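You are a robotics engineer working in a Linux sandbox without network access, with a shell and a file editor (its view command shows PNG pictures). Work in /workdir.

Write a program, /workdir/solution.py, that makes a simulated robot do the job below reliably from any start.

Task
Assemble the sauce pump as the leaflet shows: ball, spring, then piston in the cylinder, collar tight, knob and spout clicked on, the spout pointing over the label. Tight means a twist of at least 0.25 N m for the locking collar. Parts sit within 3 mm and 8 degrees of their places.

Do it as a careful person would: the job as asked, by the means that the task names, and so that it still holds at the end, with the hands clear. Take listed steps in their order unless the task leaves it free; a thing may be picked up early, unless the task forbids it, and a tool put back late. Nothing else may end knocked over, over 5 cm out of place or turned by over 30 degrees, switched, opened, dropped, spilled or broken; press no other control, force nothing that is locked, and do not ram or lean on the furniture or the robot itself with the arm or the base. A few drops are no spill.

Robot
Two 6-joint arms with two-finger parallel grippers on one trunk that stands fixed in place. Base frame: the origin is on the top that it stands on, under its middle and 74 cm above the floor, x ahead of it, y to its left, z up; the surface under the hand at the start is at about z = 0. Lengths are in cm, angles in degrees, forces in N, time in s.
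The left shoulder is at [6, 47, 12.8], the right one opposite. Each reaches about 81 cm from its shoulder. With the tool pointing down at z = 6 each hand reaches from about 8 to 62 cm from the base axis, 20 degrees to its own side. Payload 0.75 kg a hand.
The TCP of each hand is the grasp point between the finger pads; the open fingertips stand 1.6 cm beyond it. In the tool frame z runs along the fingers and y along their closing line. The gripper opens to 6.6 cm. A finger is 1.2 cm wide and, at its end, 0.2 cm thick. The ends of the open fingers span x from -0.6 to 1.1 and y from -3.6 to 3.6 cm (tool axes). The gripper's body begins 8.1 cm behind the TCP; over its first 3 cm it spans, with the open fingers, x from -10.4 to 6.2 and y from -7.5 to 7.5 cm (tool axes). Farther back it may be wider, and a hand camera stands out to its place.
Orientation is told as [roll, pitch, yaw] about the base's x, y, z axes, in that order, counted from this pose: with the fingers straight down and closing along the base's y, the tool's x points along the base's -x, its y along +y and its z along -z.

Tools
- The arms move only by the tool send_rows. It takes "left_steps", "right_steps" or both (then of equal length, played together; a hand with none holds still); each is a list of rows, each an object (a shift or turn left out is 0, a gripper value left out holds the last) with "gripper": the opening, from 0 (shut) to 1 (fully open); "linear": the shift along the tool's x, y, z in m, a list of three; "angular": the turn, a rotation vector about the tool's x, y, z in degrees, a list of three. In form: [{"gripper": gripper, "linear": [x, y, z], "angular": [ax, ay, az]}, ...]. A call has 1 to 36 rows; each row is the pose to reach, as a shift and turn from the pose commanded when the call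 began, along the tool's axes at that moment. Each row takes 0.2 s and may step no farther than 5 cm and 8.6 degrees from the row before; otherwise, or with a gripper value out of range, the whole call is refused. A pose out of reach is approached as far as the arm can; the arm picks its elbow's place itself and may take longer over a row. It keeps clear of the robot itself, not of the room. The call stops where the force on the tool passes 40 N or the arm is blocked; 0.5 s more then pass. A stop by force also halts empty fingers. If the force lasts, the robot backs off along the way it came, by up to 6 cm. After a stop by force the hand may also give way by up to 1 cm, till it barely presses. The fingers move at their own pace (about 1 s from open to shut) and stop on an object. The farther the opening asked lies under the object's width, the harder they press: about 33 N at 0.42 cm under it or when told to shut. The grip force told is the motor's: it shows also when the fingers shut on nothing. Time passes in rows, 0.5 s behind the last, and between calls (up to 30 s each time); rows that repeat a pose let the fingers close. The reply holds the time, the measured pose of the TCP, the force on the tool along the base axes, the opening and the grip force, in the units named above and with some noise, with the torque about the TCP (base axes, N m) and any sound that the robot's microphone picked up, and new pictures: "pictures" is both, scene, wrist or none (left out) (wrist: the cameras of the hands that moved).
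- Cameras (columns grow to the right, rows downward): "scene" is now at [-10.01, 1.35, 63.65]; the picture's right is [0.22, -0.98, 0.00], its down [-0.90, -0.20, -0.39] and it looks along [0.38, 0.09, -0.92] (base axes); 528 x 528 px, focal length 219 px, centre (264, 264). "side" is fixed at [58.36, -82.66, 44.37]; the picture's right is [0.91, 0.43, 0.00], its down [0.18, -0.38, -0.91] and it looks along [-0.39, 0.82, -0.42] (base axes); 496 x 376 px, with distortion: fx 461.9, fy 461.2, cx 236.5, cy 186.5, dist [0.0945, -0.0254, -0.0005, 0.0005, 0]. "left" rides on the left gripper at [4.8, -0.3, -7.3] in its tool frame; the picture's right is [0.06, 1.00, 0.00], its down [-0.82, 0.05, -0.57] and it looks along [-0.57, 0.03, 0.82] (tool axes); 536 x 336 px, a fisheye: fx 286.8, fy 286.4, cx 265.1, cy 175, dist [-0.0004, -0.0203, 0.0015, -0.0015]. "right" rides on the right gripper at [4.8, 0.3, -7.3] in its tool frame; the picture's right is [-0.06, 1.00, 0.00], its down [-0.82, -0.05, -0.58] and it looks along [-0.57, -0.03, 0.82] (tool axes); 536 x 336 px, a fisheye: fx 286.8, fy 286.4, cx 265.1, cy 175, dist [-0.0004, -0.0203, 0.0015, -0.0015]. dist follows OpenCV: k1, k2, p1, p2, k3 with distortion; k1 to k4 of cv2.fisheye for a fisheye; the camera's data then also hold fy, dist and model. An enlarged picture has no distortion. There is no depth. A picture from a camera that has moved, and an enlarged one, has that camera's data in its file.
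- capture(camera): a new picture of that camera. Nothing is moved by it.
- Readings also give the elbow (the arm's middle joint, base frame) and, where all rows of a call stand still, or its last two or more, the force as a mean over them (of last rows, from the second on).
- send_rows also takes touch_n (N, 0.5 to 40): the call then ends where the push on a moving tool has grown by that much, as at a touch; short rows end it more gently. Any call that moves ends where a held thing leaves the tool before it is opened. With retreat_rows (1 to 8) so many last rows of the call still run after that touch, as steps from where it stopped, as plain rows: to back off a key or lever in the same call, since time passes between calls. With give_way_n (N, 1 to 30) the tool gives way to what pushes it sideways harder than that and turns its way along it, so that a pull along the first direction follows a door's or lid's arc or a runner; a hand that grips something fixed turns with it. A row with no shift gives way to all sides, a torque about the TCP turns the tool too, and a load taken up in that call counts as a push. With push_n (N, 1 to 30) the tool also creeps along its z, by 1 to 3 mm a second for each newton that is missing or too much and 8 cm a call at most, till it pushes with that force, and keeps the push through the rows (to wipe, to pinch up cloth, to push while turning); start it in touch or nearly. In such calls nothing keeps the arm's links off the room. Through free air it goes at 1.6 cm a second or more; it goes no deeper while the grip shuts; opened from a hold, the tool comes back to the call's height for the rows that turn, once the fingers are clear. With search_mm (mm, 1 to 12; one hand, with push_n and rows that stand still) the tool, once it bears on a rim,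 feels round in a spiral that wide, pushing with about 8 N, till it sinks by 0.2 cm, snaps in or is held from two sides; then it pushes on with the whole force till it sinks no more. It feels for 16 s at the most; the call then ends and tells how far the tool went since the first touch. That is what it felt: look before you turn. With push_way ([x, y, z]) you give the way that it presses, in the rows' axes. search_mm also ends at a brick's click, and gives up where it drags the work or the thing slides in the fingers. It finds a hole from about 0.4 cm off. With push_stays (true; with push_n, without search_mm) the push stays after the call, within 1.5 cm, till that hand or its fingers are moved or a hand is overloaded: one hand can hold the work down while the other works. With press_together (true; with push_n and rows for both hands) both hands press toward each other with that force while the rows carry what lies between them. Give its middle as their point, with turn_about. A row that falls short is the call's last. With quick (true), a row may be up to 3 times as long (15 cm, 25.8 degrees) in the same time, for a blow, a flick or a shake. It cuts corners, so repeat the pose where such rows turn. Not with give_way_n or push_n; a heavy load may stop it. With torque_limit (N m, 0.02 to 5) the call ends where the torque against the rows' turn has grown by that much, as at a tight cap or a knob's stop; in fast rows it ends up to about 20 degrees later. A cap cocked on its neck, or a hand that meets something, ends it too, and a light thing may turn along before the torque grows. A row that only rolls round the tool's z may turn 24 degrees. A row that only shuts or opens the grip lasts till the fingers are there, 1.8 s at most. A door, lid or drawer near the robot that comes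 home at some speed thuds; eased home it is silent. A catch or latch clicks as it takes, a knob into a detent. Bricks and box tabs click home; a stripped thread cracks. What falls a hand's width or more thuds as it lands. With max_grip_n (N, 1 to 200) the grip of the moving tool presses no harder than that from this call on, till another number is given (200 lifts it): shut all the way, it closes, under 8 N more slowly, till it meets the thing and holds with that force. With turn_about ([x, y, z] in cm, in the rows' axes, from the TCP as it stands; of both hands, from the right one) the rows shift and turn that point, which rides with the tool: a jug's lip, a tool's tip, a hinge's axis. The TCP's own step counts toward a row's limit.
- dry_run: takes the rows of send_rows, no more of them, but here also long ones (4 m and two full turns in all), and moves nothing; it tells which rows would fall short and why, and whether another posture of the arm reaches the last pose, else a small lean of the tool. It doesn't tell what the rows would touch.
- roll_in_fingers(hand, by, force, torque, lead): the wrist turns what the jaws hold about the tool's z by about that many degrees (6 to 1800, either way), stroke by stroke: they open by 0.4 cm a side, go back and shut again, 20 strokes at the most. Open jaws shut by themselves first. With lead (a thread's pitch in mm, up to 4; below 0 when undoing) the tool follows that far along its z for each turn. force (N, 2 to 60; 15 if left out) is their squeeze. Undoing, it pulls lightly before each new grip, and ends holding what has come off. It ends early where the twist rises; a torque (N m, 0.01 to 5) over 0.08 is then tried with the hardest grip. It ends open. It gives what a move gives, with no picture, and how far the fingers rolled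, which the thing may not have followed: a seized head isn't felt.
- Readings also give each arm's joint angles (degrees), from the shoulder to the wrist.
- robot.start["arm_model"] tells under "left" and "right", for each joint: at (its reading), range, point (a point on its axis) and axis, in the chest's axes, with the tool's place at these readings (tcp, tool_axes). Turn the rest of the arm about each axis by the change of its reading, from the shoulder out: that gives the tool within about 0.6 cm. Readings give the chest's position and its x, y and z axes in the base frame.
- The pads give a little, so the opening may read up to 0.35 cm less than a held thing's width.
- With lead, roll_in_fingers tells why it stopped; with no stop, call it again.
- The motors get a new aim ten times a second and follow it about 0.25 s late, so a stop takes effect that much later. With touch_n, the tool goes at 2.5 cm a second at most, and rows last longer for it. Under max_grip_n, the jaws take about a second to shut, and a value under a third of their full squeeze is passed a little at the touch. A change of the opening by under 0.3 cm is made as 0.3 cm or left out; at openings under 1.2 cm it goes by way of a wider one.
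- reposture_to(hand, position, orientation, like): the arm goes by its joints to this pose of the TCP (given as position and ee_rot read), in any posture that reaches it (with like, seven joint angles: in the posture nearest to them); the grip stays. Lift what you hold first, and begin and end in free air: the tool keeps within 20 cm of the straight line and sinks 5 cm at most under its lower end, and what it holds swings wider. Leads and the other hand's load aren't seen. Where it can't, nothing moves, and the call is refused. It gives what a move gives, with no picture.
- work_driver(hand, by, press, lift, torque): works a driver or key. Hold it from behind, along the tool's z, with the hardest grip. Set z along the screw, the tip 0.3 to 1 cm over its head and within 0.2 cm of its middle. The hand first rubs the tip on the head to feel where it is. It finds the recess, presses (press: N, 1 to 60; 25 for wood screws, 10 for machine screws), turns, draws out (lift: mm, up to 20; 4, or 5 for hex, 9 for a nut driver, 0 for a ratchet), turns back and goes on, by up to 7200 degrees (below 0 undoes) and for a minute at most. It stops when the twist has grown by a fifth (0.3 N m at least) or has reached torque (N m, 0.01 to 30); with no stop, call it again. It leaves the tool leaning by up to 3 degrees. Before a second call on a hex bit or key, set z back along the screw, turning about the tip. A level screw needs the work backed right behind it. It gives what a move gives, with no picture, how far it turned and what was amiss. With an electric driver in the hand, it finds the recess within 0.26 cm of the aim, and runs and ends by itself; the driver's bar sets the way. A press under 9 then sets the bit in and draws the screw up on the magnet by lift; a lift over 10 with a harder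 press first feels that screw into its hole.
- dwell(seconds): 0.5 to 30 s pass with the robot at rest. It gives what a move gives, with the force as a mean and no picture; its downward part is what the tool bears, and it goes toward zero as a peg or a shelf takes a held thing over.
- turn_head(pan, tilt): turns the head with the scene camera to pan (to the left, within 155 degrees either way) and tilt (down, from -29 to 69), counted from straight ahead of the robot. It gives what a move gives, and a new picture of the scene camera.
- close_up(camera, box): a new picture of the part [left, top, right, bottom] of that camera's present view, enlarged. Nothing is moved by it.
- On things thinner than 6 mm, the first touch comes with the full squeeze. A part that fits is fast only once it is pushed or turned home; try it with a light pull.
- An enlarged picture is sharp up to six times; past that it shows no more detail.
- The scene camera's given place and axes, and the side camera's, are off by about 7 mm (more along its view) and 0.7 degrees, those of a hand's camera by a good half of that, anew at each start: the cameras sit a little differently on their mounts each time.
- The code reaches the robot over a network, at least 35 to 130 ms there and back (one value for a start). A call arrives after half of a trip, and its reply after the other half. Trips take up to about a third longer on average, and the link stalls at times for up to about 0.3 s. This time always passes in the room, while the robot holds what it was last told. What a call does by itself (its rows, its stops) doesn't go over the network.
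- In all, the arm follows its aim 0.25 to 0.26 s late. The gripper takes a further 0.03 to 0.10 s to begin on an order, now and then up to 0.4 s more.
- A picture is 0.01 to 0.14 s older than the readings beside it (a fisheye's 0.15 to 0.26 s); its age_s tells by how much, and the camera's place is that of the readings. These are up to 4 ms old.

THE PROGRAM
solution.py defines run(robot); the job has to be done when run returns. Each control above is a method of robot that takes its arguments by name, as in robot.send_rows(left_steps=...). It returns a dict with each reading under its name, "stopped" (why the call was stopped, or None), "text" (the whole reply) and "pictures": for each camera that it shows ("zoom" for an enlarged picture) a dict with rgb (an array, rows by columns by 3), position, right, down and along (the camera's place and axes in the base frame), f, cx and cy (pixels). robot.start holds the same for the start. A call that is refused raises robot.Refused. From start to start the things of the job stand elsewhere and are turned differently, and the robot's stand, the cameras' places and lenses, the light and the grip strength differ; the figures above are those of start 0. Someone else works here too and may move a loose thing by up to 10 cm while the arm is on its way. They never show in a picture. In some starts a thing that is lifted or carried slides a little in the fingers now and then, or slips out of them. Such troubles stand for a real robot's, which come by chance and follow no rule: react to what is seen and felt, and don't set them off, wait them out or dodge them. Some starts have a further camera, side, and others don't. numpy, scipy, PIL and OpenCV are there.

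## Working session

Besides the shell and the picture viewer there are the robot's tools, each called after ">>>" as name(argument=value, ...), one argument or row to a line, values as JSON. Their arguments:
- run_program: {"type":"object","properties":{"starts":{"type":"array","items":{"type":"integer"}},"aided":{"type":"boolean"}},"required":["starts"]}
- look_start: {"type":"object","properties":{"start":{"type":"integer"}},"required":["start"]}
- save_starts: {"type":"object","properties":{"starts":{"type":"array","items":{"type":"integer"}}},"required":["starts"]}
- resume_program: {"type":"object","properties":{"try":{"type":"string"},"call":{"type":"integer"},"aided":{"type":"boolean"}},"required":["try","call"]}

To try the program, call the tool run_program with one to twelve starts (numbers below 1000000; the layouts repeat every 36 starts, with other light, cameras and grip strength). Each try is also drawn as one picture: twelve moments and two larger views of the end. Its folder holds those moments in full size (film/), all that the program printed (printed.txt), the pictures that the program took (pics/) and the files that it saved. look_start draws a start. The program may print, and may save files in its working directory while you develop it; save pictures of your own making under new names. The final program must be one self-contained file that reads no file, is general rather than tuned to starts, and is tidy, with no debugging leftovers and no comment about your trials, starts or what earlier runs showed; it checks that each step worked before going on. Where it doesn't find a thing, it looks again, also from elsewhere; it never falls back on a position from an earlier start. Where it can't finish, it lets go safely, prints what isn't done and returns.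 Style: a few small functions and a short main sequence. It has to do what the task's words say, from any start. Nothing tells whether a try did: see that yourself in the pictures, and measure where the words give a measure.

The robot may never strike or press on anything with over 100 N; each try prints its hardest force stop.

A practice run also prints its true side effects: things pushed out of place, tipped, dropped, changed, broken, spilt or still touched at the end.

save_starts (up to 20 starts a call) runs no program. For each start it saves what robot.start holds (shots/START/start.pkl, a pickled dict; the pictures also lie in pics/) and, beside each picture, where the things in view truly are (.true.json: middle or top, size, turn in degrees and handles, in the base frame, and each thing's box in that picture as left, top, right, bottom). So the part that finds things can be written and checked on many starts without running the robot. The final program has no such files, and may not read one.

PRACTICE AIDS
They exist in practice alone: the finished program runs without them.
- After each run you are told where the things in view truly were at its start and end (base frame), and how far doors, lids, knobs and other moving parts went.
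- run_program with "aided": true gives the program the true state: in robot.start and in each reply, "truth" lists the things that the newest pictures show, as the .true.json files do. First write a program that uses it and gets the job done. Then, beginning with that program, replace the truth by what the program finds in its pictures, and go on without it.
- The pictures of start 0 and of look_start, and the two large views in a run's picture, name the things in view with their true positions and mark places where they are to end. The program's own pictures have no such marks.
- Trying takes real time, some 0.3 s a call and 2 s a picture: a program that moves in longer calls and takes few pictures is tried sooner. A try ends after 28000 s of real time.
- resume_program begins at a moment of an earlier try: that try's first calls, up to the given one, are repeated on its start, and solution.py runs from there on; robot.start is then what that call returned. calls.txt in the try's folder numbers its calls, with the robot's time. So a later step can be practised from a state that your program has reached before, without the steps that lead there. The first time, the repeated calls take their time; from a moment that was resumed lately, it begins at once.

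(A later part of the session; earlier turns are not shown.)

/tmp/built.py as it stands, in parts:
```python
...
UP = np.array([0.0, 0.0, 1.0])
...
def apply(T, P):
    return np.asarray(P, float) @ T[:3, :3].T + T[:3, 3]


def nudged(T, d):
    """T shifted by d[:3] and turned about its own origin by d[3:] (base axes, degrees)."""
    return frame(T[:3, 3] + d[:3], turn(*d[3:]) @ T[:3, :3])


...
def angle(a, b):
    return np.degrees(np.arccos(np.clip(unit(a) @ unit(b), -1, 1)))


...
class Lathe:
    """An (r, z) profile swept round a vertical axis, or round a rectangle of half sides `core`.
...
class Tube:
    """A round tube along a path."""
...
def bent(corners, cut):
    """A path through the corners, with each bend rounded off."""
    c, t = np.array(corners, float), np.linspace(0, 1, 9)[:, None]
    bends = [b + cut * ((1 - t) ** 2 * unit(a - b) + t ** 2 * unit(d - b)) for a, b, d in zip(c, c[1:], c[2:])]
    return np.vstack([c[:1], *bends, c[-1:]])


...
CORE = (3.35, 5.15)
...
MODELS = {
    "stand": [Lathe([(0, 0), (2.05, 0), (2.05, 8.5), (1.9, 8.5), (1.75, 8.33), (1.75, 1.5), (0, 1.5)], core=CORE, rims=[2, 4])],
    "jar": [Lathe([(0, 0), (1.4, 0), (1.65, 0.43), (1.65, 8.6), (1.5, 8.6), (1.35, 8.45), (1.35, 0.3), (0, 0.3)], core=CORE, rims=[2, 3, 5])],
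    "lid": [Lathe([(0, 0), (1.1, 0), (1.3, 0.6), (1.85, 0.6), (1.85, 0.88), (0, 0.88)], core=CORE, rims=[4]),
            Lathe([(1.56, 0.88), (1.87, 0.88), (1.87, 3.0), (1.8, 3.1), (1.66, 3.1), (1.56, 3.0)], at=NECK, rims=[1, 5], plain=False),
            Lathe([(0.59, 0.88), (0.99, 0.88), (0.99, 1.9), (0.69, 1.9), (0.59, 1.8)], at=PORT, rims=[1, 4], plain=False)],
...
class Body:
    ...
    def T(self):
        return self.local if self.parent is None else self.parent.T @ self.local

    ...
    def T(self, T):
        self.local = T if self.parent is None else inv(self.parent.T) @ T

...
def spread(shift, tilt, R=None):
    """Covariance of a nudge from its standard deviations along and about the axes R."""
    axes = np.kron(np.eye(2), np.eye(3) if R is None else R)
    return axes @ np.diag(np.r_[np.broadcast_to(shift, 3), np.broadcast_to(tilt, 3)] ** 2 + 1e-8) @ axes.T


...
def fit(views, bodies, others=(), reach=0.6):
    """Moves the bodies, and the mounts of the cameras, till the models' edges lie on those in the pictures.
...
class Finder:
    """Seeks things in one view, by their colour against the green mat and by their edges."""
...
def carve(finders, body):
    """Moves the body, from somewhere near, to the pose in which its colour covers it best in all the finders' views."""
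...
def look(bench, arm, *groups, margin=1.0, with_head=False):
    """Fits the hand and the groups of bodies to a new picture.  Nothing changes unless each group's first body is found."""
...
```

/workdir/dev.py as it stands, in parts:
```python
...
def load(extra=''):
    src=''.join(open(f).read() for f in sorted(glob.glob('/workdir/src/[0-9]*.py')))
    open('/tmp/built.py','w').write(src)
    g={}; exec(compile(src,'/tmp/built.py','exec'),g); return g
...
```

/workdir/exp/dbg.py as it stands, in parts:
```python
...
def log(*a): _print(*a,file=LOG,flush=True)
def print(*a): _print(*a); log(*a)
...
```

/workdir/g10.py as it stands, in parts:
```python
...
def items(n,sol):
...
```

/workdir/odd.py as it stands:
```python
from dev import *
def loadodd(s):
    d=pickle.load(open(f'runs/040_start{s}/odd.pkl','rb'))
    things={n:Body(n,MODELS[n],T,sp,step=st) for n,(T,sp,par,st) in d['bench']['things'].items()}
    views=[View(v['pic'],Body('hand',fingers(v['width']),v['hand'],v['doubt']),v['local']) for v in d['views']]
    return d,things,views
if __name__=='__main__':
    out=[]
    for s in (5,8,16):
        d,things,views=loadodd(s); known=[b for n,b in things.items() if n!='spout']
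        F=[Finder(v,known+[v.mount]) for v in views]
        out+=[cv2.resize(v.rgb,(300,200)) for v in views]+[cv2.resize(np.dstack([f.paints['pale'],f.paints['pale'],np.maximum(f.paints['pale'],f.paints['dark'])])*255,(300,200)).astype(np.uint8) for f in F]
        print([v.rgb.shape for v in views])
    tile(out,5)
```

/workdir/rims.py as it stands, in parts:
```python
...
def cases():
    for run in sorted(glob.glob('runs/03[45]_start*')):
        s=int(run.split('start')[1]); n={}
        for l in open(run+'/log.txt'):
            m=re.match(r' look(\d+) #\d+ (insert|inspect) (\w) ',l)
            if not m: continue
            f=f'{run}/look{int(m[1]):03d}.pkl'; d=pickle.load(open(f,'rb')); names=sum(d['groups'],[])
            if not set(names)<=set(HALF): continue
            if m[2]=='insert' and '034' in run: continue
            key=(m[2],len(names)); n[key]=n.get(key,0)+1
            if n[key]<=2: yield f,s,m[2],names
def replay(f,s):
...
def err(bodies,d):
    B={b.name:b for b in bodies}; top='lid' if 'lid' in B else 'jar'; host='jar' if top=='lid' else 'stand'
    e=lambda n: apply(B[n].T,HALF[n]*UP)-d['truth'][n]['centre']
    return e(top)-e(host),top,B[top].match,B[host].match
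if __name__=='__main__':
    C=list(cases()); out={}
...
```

View /workdir/v.png

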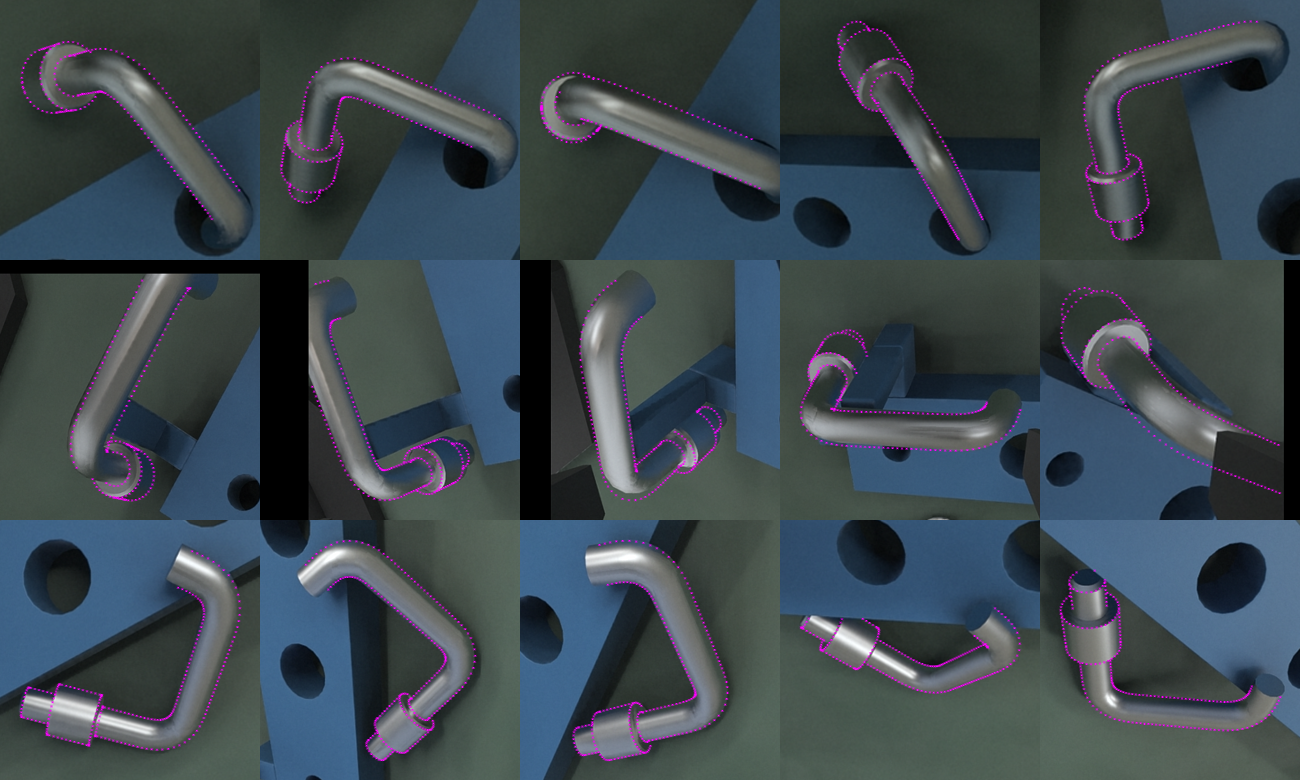

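```bash
cd /workdir; cat > odd2.py <<'E'
from odd import *
import time
rng=np.random.default_rng(1)
for s in (5,41,8,44,16,52):
  o=''
  for k in range(5):
    d,things,views=loadodd(s); known=[b for n,b in things.items() if n!='spout']
    for v in views: v.mount.spread=spread(0.25,0.6); v.mount.T=nudged(v.mount.T,rng.normal(0,[.25]*3+[.6]*3))
    F=[Finder(v,known+[v.mount]) for v in views]; b=things['spout']; carve(F,b); t=d['truth']['spout']; e=lambda: f"{(apply(b.T,(0,-2.9,3.25))-t['centre']).round(1)} t{angle(b.T[:3,2],UP):.0f}/{t['tilt']}"
    for tilt in (10,6,4): b.spread=spread(0.3,tilt); fit(views,[b],[things['rack']])
    o+=f'{e()} {b.match:.2f} | '
  print(s,o)
E
OMP_NUM_THREADS=1 python3 odd2.py
```

```text
5 [-0.1 -0.7 -0.3] t42/43 0.54 | [ 0.4 -0.7 -0.3] t42/43 0.54 | [ 0.2 -0.5 -0.4] t42/43 0.54 | [ 0.3 -0.5 -0.4] t42/43 0.54 | [ 0.2 -0.6 -0.5] t42/43 0.54 | 
41 [-0.7  0.5 -0.3] t42/43 0.42 | [-0.2  0.5 -0.3] t41/43 0.36 | [-0.2  0.5 -0.4] t41/43 0.47 | [-0.3  0.4 -0.2] t42/43 0.47 | [-0.4  0.8 -0.6] t41/43 0.46 | 
8 [-0.2  0.  -0.2] t2/2 0.69 | [-0.1  0.2 -0. ] t3/2 0.61 | [-0.2  0.2 -0.1] t2/2 0.70 | [-0.1  0.3 -0.3] t2/2 0.70 | [-0.1  0.  -0.1] t2/2 0.69 | 
44 [0.2 0.2 0. ] t2/2 0.58 | [0.1 0.4 0.1] t1/2 0.60 | [-0.1 -0.   0.2] t2/2 0.65 | [ 0.   0.2 -0. ] t1/2 0.67 | [-0.   0.4  0.1] t2/2 0.60 | 
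16 [-1.5 -0.4  0. ] t101/100 0.57 | [-1.4 -0.4 -0.3] t101/100 0.57 | [-1.1 -0.5 -0.2] t100/100 0.56 | [-1.7 -0.5 -0.6] t100/100 0.55 | [-1.2 -0.2  0.1] t100/100 0.50 | 
52 [ 1.3 -0.4 -0.1] t100/100 0.61 | [ 1.5  0.  -0. ] t100/100 0.61 | [ 1.3 -0.3 -0. ] t101/100 0.60 | [ 1.7 -0.4  0.7] t130/100 0.23 | [ 1.5 -0.2 -0.1] t101/100 0.60 | 
```

```bash
cd /workdir; cat > odd3.py <<'E'
from odd import *
S=[]
for s in (5,8,44,16,52):
    d,things,views=loadodd(s); known=[b for n,b in things.items() if n!='spout']; b=things['spout']; carve([Finder(v,known+[v.mount]) for v in views],b)
    for tilt in (10,6,4): b.spread=spread(0.3,tilt); fit(views,[b],[things['rack']])
    S.append((d,things,views,b,b.T,[v.mount.T for v in views]))
def ev(p):
    r,h,L,dy,zn,cut,cut2=p; M=[MODELS['spout'][0],Tube(bent([(0,0,2.9),(0,0,h),(0,-L,h+cut2),(0,-L-dy,zn)],cut),r)]; m=[];z=[]
    for d,things,views,b,T,H in S:
        b.T=T; b.solids=M; b.spread=spread(0.3,3)
        for v,x in zip(views,H): v.mount.T=x
        fit(views,[b],[things['rack']],0.3); m.append(b.match); z.append(apply(b.T,(0,-2.9,3.25))[2]-d['truth']['spout']['centre'][2])
    return np.mean(m),np.round(z,1)
p=np.array([0.54,5.9,5.98,0.18,4.27,1.4,0]); best=ev(p); print(best)
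for it in range(2):
  for k,st in enumerate((0.02,0.06,0.06,0.1,0.1,0.15,0.08)):
    for sg in (1,-1):
        while True:
            q=p.copy(); q[k]+=sg*st; e=ev(q)
            if e[0]>best[0]+0.002: p,best=q,e
            else: break
  print(p.round(2),best)
E
time OMP_NUM_THREADS=1 python3 odd3.py
```

```text
(np.float64(0.6149494111141814), array([-0.3, -0.1, -0.1, -0.2, -0.1]))
[0.54 5.9  5.98 0.08 4.37 1.4  0.  ] (np.float64(0.6200054743958094), array([-0.3, -0.1, -0. , -0.1, -0.1]))
[0.54 5.9  5.98 0.08 4.37 1.4  0.  ] (np.float64(0.6200054743958094), array([-0.3, -0.1, -0. , -0.1, -0.1]))
real	1m15.194s
user	1m14.631s
sys	0m0.508s
```

```bash
cd /workdir; cat > rims2.py <<'E'
from rims import *
import rims
def cases2():
    for run in sorted(glob.glob('runs/03[56]_start*')):
        s=int(run.split('start')[1]); n={}
        for l in open(run+'/log.txt'):
            m=re.match(r' look(\d+) #\d+ (insert|inspect) (\w) ok',l)
            if not m or re.search(r't\d+/(\d\d|[4-9])',l): continue
            f=f'{run}/look{int(m[1]):03d}.pkl'; d=pickle.load(open(f,'rb')); names=sum(d['groups'],[])
            key=(m[2],len(names)); n[key]=n.get(key,0)+1
            if n[key]<=2: yield f,s,m[2],names
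C=list(cases2()); P0=MODELS['stand'][0].profile.copy(); P1=MODELS['jar'][0].profile.copy()
def one(p):
    a,b=P0.copy(),P1.copy(); a[1:3,0]+=p[0]; a[3:6,0]+=p[1]; b[2:4,0]+=p[2]; b[4:7,0]+=p[3]
    MODELS['stand'][0]=Lathe(a,core=CORE,rims=[2,4]); MODELS['jar'][0]=Lathe(b,core=CORE,rims=[2,3,5]); E={}; o=str(p)
    for f,s,kind,names in C:
        views,bodies,others,d=replay(f,s); e,top,m1,m2=err(bodies,d); E.setdefault((kind,top),[]).append([np.hypot(*e[:2]),e[2],m1,m2])
    for k,e in sorted(E.items()): e=np.array(e); o+=f'\n   {k} {len(e)} xy %.2f max %.2f z %.2f sd %.2f match %.2f host %.2f'%(np.sqrt((e[:,0]**2).mean()),e[:,0].max(),e[:,1].mean(),e[:,1].std(),e[:,2].mean(),e[:,3].mean())
    return o
if __name__=='__main__':
    from multiprocessing import Pool
    for o in Pool(2).imap(one,eval(sys.argv[1])): print(o,flush=True)
E
time OMP_NUM_THREADS=1 python3 rims2.py '[(0,0,0,0),(-.06,0,0,0),(0,-.06,0,0),(0,.06,0,0),(0,0,-.06,0),(0,0,0,-.06),(0,0,0,.06),(-.06,-.06,-.06,-.06)]'
```

```text
(0, 0, 0, 0)
   ('insert', 'jar') 24 xy 0.16 max 0.35 z 0.02 sd 0.16 match 0.58 host 0.60
   ('insert', 'lid') 16 xy 0.25 max 0.41 z 0.38 sd 0.17 match 0.74 host 0.49
   ('inspect', 'jar') 10 xy 0.10 max 0.21 z 0.14 sd 0.12 match 0.50 host 0.63
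   ('inspect', 'lid') 9 xy 0.13 max 0.21 z 0.16 sd 0.10 match 0.78 host 0.50
(-0.06, 0, 0, 0)
   ('insert', 'jar') 24 xy 0.16 max 0.35 z -0.09 sd 0.21 match 0.58 host 0.63
   ('insert', 'lid') 16 xy 0.24 max 0.46 z 0.33 sd 0.19 match 0.74 host 0.47
   ('inspect', 'jar') 10 xy 0.10 max 0.16 z 0.05 sd 0.17 match 0.50 host 0.65
   ('inspect', 'lid') 9 xy 0.13 max 0.20 z 0.06 sd 0.12 match 0.78 host 0.52
(0, -0.06, 0, 0)
   ('insert', 'jar') 24 xy 0.17 max 0.43 z 0.01 sd 0.16 match 0.58 host 0.53
   ('insert', 'lid') 16 xy 0.29 max 0.52 z 0.33 sd 0.17 match 0.74 host 0.50
   ('inspect', 'jar') 10 xy 0.10 max 0.21 z 0.11 sd 0.13 match 0.50 host 0.65
   ('inspect', 'lid') 9 xy 0.15 max 0.26 z 0.13 sd 0.09 match 0.78 host 0.49
(0, 0.06, 0, 0)
   ('insert', 'jar') 24 xy 0.15 max 0.36 z 0.02 sd 0.13 match 0.58 host 0.63
   ('insert', 'lid') 16 xy 0.24 max 0.39 z 0.36 sd 0.17 match 0.74 host 0.49
   ('inspect', 'jar') 10 xy 0.09 max 0.21 z 0.09 sd 0.13 match 0.50 host 0.66
   ('inspect', 'lid') 9 xy 0.15 max 0.27 z 0.10 sd 0.16 match 0.78 host 0.47
(0, 0, -0.06, 0)
   ('insert', 'jar') 24 xy 0.26 max 0.59 z 0.17 sd 0.16 match 0.63 host 0.60
   ('insert', 'lid') 16 xy 0.25 max 0.39 z 0.34 sd 0.16 match 0.74 host 0.49
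   ('inspect', 'jar') 10 xy 0.16 max 0.31 z 0.22 sd 0.13 match 0.59 host 0.63
   ('inspect', 'lid') 9 xy 0.13 max 0.23 z 0.12 sd 0.20 match 0.78 host 0.34
(0, 0, 0, -0.06)
   ('insert', 'jar') 24 xy 0.18 max 0.34 z 0.02 sd 0.22 match 0.51 host 0.59
   ('insert', 'lid') 16 xy 0.26 max 0.47 z 0.36 sd 0.19 match 0.74 host 0.41
   ('inspect', 'jar') 10 xy 0.16 max 0.29 z 0.19 sd 0.18 match 0.43 host 0.65
   ('inspect', 'lid') 9 xy 0.13 max 0.21 z 0.16 sd 0.10 match 0.78 host 0.50
(0, 0, 0, 0.06)
   ('insert', 'jar') 24 xy 0.17 max 0.38 z 0.05 sd 0.15 match 0.63 host 0.60
   ('insert', 'lid') 16 xy 0.27 max 0.44 z 0.34 sd 0.18 match 0.74 host 0.50
   ('inspect', 'jar') 10 xy 0.10 max 0.20 z 0.09 sd 0.13 match 0.58 host 0.61
   ('inspect', 'lid') 9 xy 0.13 max 0.21 z 0.16 sd 0.10 match 0.78 host 0.50
(-0.06, -0.06, -0.06, -0.06)
   ('insert', 'jar') 24 xy 0.18 max 0.33 z -0.00 sd 0.20 match 0.57 host 0.60
   ('insert', 'lid') 16 xy 0.23 max 0.41 z 0.32 sd 0.19 match 0.73 host 0.46
   ('inspect', 'jar') 10 xy 0.12 max 0.20 z 0.18 sd 0.21 match 0.49 host 0.62
   ('inspect', 'lid') 9 xy 0.13 max 0.23 z 0.08 sd 0.16 match 0.78 host 0.38
real	1m28.373s
user	2m52.586s
sys	0m0.558s
```

```bash
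cd /workdir && wc -l src/*.py exp/dbg.py && cat src/60_steps.py
```

```text
    90 src/00_head.py
   177 src/10_shapes.py
    57 src/15_models.py
   248 src/20_fit.py
   249 src/30_arm.py
   149 src/35_find.py
   203 src/40_look.py
   104 src/45_survey.py
   213 src/50_plan.py
   384 src/60_steps.py
   128 exp/dbg.py
  2002 total

# ---------------------------------------------------------------- handling things

BORNE = 11


def held(arm):
    """The held part, as a group to look at."""
    lever = np.eye(6)
    lever[:3, 3:] = np.radians(np.cross(np.eye(3), arm.load.p - apply(arm.hand.T, (0.2, 0, 1))).T)
    arm.load.spread = lever @ spread([0.2, 0.08, 0.2], [1, 4, 1.5], arm.hand.T[:3, :3]) @ lever.T
    return [arm.load]


def attach(body, parent):
    T, body.parent = body.T, parent
    body.T = T


def close_on(bench, arm, part, grip, force):
    """Brings the fingers round the part, steering by the hand's camera, and shuts them."""
    G, width, arm.opening = grip
    arm.grip(arm.opening)
    bench.travel(arm, part.T @ G @ back(6))
    group = lineage(part) + [body for body in bench.around(part) if body.name == "rack" and body.gap(part.middle[None])[0] < 4]
    if part.parent is None:
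        part.spread = part.spread + spread([0.6, 0.6, 0], 0)
    for distance in (2.8, 1.6):
        if not look(bench, arm, group, margin=distance - 0.7):
            if part.parent is None and part.name != "stand":
                del bench.things[part.name]
            raise Trouble(f"the {part.name} is not where it was")
        arm.move(part.T @ G @ back(distance), 0.15, 2)
    for distance in (0.8, 0.3, 0, 0):
        if arm.borne < BORNE or distance == 0.8:
            arm.move(part.T @ G @ back(distance), 0.08, 1)
    arm.held_width = arm.grip(0, force)
    if abs(arm.held_width - width + 0.1) > min(0.4, 0.55 * width):
        raise Trouble(f"the fingers missed the {part.name}")


def take(bench, arm, part, grip):
    close_on(bench, arm, part, grip, FORCES.get(part.name, 200))
    attach(part, arm.hand)
    part.local[1, 3] -= apply(part.local, grip[0][:3, 3])[1]
    arm.load, arm.ready = part, False


def let_go(arm):
    """Opens the fingers and draws them back."""
    was = arm.width
    if arm.grip(max(arm.opening, was)) < min(arm.opening - 0.3, was + 0.8):
        arm.grip(was)
        arm.move(raised(arm.hand.T, 1.5), tries=1)
        arm.grip(arm.opening)
    if arm.load and arm.load.parent is arm.hand:
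        attach(arm.load, None)
        arm.load.spread = ON_TABLE
    arm.load = None
    arm.move(next((T for d in (5, 3, 1.5) if np.isfinite(arm.strain(T := arm.hand.T @ back(d)))), arm.hand.T), tries=1)


def lift(bench, arm):
    """Lifts the hand, and what it holds, clear of everything."""
    poses = np.array([raised(arm.hand.T, dz) for dz in range(3, 16)])
    poses = poses[np.isfinite(arm.strain(poses))]
    if len(poses):
        arm.move(poses[np.argmax(arm.room(poses, bench.around(), loaded=True) > 1.2)], tries=1)


def lower(arm, T, guided=0.0):
    """Lowers the hand to T, or till something bears it, and returns how far it stays above.

    Within the height `guided` above T the hand is not steered sideways any more.
    """
    lost, left = 0.0, arm.hand.p[2] - T[2, 3]
    while left > 0.12 and lost < 1.25:
        step = np.clip(left, 0.2, 0.35)
        arm.follow(arm.line(raised(T, left - step) if left > guided else raised(arm.hand.T, -step)))
        was, left = left, arm.hand.p[2] - T[2, 3]
        lost = max(0.85 * lost + step - (was - left), 0) if arm.borne < BORNE else np.inf
    return left


def set_down(bench, arm, T):
    """Puts the held part on the table, in the pose T."""
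    part = arm.load
    bench.travel(arm, raised(T @ inv(part.local), 3))
    look(bench, arm, held(arm))
    arm.move(raised(T @ inv(part.local), 1.2), 0.3)
    lower(arm, raised(T @ inv(part.local), -1.2))
    arm.press(1, 3)
    let_go(arm)
    part.T = frame(part.p * [1, 1, 0] + T[2, 3] * UP, T[:3, :3])


def hand_over(bench, giver, G):
    """Passes the held part to the other hand, which takes it by the grip G."""
    part, taker = giver.load, bench.partner(giver)
    bench.travel(giver, plan_meeting(bench, giver, G))
    if not look(bench, giver, held(giver)):
        raise Trouble(f"the {part.name} is not to be seen in the fingers")
    giver.hand.spread = giver.doubt() + spread(0.3, 0.5)
    take(bench, taker, part, (G, *GRIPS[part.name][0][1:]))
    let_go(giver)
    bench.park(giver)
    return taker


def pick(bench, part, choice):
    """Picks the part up as chosen; sets it down again or passes it on if that is its route.  Returns the arm that then has it."""
    _, arm, grip, route, sequel = choice
    if arm is None:
        raise Trouble(f"no hand gets at the {part.name}")
    take(bench, arm, part, grip)
    lift(bench, arm)
    if route == "table":
        return set_down(bench, arm, sequel)
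    return hand_over(bench, arm, sequel) if route == "hand" else arm


def fetch(bench, name):
    """Gets the part into a hand that can bring it to its seat, and returns that arm."""
    arm = next((arm for arm in bench.arms if arm.load), None)
    for _ in range(4):
        if arm is None:
            part = examine(bench, name)
            arm = pick(bench, part, plan(bench, part))
    if arm is None:
        raise Trouble(f"no grip suits the {name}")
    arm.ready = True
    return arm


def recover(bench):
    """After a failed step: frees the hands, but for a part that is ready for its seat, and looks over the table anew."""
    for arm in sorted(bench.arms, key=lambda arm: bool(arm.load)):
        if arm.load and arm.grip(0, FORCES.get(arm.load.name, 200)) < 0.5 * arm.held_width and arm.load.name != "stand":
            del bench.things[arm.load.name]
            arm.load = None
        if not arm.load or arm.load.name == "stand":
            let_go(arm)
        lift(bench, arm)
    survey(bench)
    for arm in bench.arms:
        if arm.load and not arm.ready:
            poses, dues = free_places(bench, arm.load, [])
            cost, goal = placings(bench, arm, arm.load, (inv(arm.load.local)[None], arm.width, arm.opening), poses, 2, dues)
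            if np.isfinite(cost[0]):
                set_down(bench, arm, poses[goal[0]])


# ---------------------------------------------------------------- the steps of the job

# part: how far it may lie off its seat sideways, upward and by tilt, and how much play it has there sideways, by tilt and by turn
FITS = {
    "jar": ((0.6, 0.8, 2.5), (0.05, 0.1, 0.5)), "lid": ((0.55, 0.55, 2.2), (0.15, 0.1, 1.5)), "cylinder": ((0.4, 0.4, 5), (0.06, 0.3, 0.1)),
    "piston": ((0.4, 0.6, 8), (0.05, 1.5, 0.1)), "collar": ((0.5, 0.45, 6), (0.1, 0.5, 0.1)), "knob": ((0.5, 0.45, 8), (0.05, 1, 0.1)),
    "spout": ((0.4, 0.45, 8), (0.05, 1, 2)),
}


def lean_in(bench, arm, rim, depth):
    """Dips one corner of the held jar or lid under the pose `rim`, slides it into the opening's corner and levels the part."""
    paths = []
    for way in itertools.product((1, -1), (1, -1), (0,)):
        corner = frame(np.multiply(way, [*CORE, 0]) + way)
        tipped = corner @ frame(R=turn(*np.cross(UP, 10 * unit(np.divide(way, [*CORE, 1]))))) @ inv(corner)
        steps = ((-0.5, 1, tipped), (-0.5, -depth, tipped), (0.25, -depth, tipped), (0.35, -depth, np.eye(4)), (0, 0.7 - 2 * depth, np.eye(4)))
        paths.append(np.array([rim @ frame(np.multiply(shift, way) + height * UP) @ lean @ inv(arm.load.local) for shift, height, lean in steps]))
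    path = min(paths, key=lambda path: np.max(arm.strain(path) + crowding(arm.room(path, bench.around()), -0.3)))
    for k, T in enumerate(path):
        arm.move(T, 0.12, 1 if k else 3, arm.load.local[:3, 3])


def insert(bench, arm):
    """Lowers the held part into its seat, as far as the height at which it is let go."""
    part = arm.load
    host, _, entry, low, _ = SEATS[part.name]
    guide = bench["piston" if part.name == "collar" else host]
    cost, (k,) = placings(bench, arm, part, (inv(part.local)[None], arm.width, arm.width), raised(seats(bench, part.name), low), entry - low)
    if not np.isfinite(cost[0]):
        arm.ready = False
        raise Trouble(f"the {part.name} sits badly in the fingers")

    def goal(height):
        seat = seats(bench, part.name)[k]
        if part.name == "collar":
            seat[:2, 3] = apply(guide.T, 7.8 * UP)[:2]
        return raised(seat, height) @ inv(part.local)

    ring = apply(goal(entry) @ part.local, (hull := part.hull())[hull[:, 2] < hull[:, 2].min() + 1])
    bench.travel(arm, lookout(bench, arm, goal(entry + 2.5), lineage(guide)[:2], ring))
    if not look(bench, arm, lineage(guide), held(arm), with_head=part.name in LARGE):
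        raise Trouble(f"the {part.name} or the {guide.name} is not to be seen")
    arm.move(raised(goal(entry + 2.5), max(arm.hand.p[2] - goal(entry + 2.5)[2, 3], 0) / 2), 0.3)
    arm.move(goal(entry + 2.0), 0.2)
    lower(arm, goal(entry + 1.0))
    look(bench, arm, held(arm) + lineage(guide), with_head=part.name in LARGE)
    while arm.room(goal(low)[None], bench.around())[0] < 0 and low < entry - 0.3:
        low += 0.1
    if part.name in LARGE:
        lean_in(bench, arm, goal(entry) @ part.local, min(entry - 0.1, 1.1))
    else:
        arm.move(goal(entry + 0.6), 0.08, 3, part.local[:3, 3])
    for searches in range(3, -1, -1):
        if lower(arm, goal(low), entry - low - 0.5) < (1.3 if part.name in LARGE else 0.4):
            return
        if not searches or part.name in ("jar", "lid", "ball", "spring"):
            raise Trouble(f"the {part.name} does not go in")
        arm.press(3, 3, search_mm=4)


def click(arm):
    """Pushes the held part home, harder and harder till it is heard to snap."""
    for force in (4, 10, 16, 20, 24, 28):
        if "snap" in str(arm.press(force).get("heard")):
            break
    arm.press(1)


def inspect(bench, arm, part, height):
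    """Looks at the part in its seat, and makes sure that it sits there at that height."""
    (sideways, upward, tilt), (play, wobble, twist) = FITS[part.name]
    place = np.add(SEATS[part.name][1], height * UP)
    part.spread = spread([0.2, 0.2, 0.4], [3, 3, 3 if part.name in ROUND else 5])
    for sides in (slanted(35, 45), slanted(15, 55, azimuths=range(15, 360, 60))):
        if approach(bench, [arm], part.middle, sides, 24) and look(bench, arm, lineage(part), margin=1.5):
            miss, slant, yaw = part.local[:3, 3] - place, angle(part.local[:3, 2], UP), yaw_of(part.local)
            if np.hypot(*miss[:2]) < sideways and abs(miss[2]) < upward and slant < tilt and (part.name != "spout" or abs(yaw) < 6):
                part.local, part.spread = frame(place + miss * [0.7, 0.7, 0], turn(z=yaw)), spread([play, play, 0.02], [wobble, wobble, twist])
                return True
    if part.match > FOUND:
        raise Trouble(f"the {part.name} does not sit right")
    return False


def look_into(bench, arm, part):
    """Looks down the cylinder's bore.  Its bottom is black, but for the ball in the middle and the spring round it."""
    cylinder = bench["cylinder"]
    rings = [MODELS["cylinder"][0].ring(r, z, 36)[0] for r, z in ((0.3, 1.9) if part.name == "ball" else (1, 2.4), (1.11, 8.5))]
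    for _ in range(3 * bool(approach(bench, [arm], apply(cylinder.T, 10.8 * UP), UP[None], 14))):
        view = look(bench, arm, lineage(cylinder), margin=0.3)
        if view and np.hypot(*apply(inv(cylinder.T), view.eye)[:2]) < 0.6:
            bottom, wall = (np.median(view.colours(view.project(apply(cylinder.T, P))).mean(1)) for P in rings)
            if bottom > 0.7 * wall:
                return True
        arm.move(frame((apply(cylinder.T, 24.8 * UP) - arm.wide().eye) * [1, 1, 0]) @ arm.hand.T, 0.1, 2)
    return False


def put_in(bench, name):
    """Takes one part to its seat, and checks that it is there."""
    arm = fetch(bench, name)
    part, (host, place, *_) = arm.load, SEATS[name]
    insert(bench, arm)
    if name in ("knob", "spout"):
        click(arm)
    let_go(arm)
    attach(part, bench[host])
    height = 0.8 * (name == "collar")
    part.local = frame(place + height * UP, turn(z=yaw_of(part.local)))
    if not (inspect(bench, arm, part, height) if name in FITS else look_into(bench, arm, part)):
        del bench.things[name]
        survey(bench)
        if name in bench.things and bench[name].score > SURE:
            raise Trouble(f"the {name} has fallen on the table")
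        bench.things[name] = part
        print(f"The {name} was let go in its seat and is nowhere on the table, but cannot be seen there.")


def stroke_room(bench, arm, collar):
    """The cost of turning the collar with this arm, the hand's pose where a stroke begins, and how far it may go."""
    T, angles = frame(apply(collar.T, 2.0 * UP), TOOL_DOWN), np.arange(-100, 101, 10)
    poses = T @ about(2, angles - arm.aim(T)[5])
    free = np.isfinite(arm.strain(poses @ back(6))) & (arm.room(poses, bench.around(collar), 6.2) > 0.5)
    first, count = max(((k, np.argmin(np.r_[free[k:], False])) for k in range(len(angles))), key=lambda run: run[1])
    return arm.strain(poses[12]) + 300 / max(10 * count - 30, 1e-3), poses[first], min(10 * count - 10, 175)


def twist(arm):
    """Turns on in small steps till the collar resists enough, and returns the greatest twist that it bore."""
    twists = [0.0]
    while len(twists) < 20 and twists[-1] < 0.5 and arm.width > arm.held_width - 0.3:
        twists.append(arm.roll(1.9, 2)[arm.name + "_ft_torque"][2])
    return max(twists)


def tighten(bench):
    """Runs the collar down with a light grip, which slips before anything comes to harm, and then draws it tight."""
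    collar = bench["collar"]
    (cost, T, stroke), arm = min([(stroke_room(bench, arm, collar), arm) for arm in bench.arms], key=lambda pair: pair[0][0])
    if cost > 100:
        raise Trouble("there is no room to turn the collar")
    close_on(bench, arm, collar, (inv(collar.T) @ T, 5.0, 6.6), 15)
    home, seated, tight = arm.q, False, False
    for _ in range(int(2600 / stroke)):
        tight = seated and twist(arm) > 0.42
        if tight:
            break
        seated = not seated and bool(arm.roll(stroke, 10, torque_limit=0.3)["stopped"])
        arm.grip(6.6)
        arm.roll(home[5] - arm.q[5], 20)
        arm.move(arm.true(home), 0.1, 2)
        arm.held_width = arm.grip(0, 200 if seated else 15)
    let_go(arm)
    collar.local = frame(SEATS["collar"][1])
    if not tight or not inspect(bench, arm, collar, 0):
        raise Trouble("the collar is not tight")


def drag_grips(stand, shift):
    """Pinches of the stand's wall on the line through its middle: the one for pulling and the one for pushing it."""
    way = stand.T[:3, :3].T @ shift
    way = way[:2] / np.max(np.abs(way[:2]) / np.add(CORE, 1.9))
    point = np.where(np.abs(way) > np.add(CORE, 1.89), way, np.clip(way, 0.4 - np.array(CORE), np.array(CORE) - 0.4))
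    return [wall_grips(*sign * point, 7.5) for sign in (1, -1)]


def bring_near(bench):
    """Slides the stand to where the arms reach it well, unless it stands there already."""
    for _ in range(5):
        stand, (shift, blockers) = bench["stand"], plan_shift(bench)
        lane = Body("lane", [Block(np.vstack([stand.corners(), stand.corners() + shift]))], np.eye(4))
        if blockers:
            pick(bench, blockers[0], best_grip(bench, blockers[0], to_table(bench, blockers[0], avoid=[lane])))
            continue
        if not shift.any():
            return
        goal = (frame(shift) @ stand.T)[None]
        _, arm, grip, *_ = best_grip(bench, stand, [(arm, way, due + placings(bench, arm, stand, way, goal, 2)[0], "slide", way[0])
                                                    for arm in bench.arms for way, due in zip(drag_grips(stand, shift), (0, 4))])
        if arm is None:
            return
        take(bench, arm, stand, grip)
        arm.move(frame(shift) @ arm.hand.T, 1, 2)
        let_go(arm)
        stand.T, stand.spread = frame(stand.p * [1, 1, 0], turn(z=yaw_of(stand.T))), spread([1, 1, 0.04], [0.2, 0.2, 6])
        found = approach(bench, [arm], stand.middle, slanted(0, 20), 28) and look(bench, arm, [stand], margin=4)
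        stand.spread = ON_TABLE
        if not found:
            raise Trouble("the stand is not where it was slid to")


def get_ready(bench):
    survey(bench)
    examine(bench, "stand")
    for arm in bench.arms:
        look_at_fingers(arm)
        get_bearings(bench, arm)
    find_label(bench)


def persist(bench, step, *args):
    """Does one step, and tries again where it goes wrong.  Returns whether it is done."""
    for bench.failures in range(6):
        try:
            if bench.failures:
                recover(bench)
            step(bench, *args)
            return True
        except Trouble as trouble:
            print(f"Trouble: {trouble}.")
    return False


def give_up(bench):
    """Puts down what the hands hold, and takes them out of the way."""
    for arm in bench.arms:
        arm.ready = False
    persist(bench, recover)


def run(robot):
    bench = Bench(robot)
    steps = [("finding the things", get_ready), ("bringing the stand within reach", bring_near)]
    for name in SEATS:
        steps += [(f"fitting the {name}", put_in, name)] + [("tightening the collar", tighten)] * (name == "collar")
    while steps and persist(bench, *steps[0][1:]):
        steps.pop(0)
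    if steps:
        give_up(bench)
    persist(bench, Bench.rest)
    print("Not done: " + ", ".join(step[0] for step in steps) + "." if steps else "The pump is assembled.")
```

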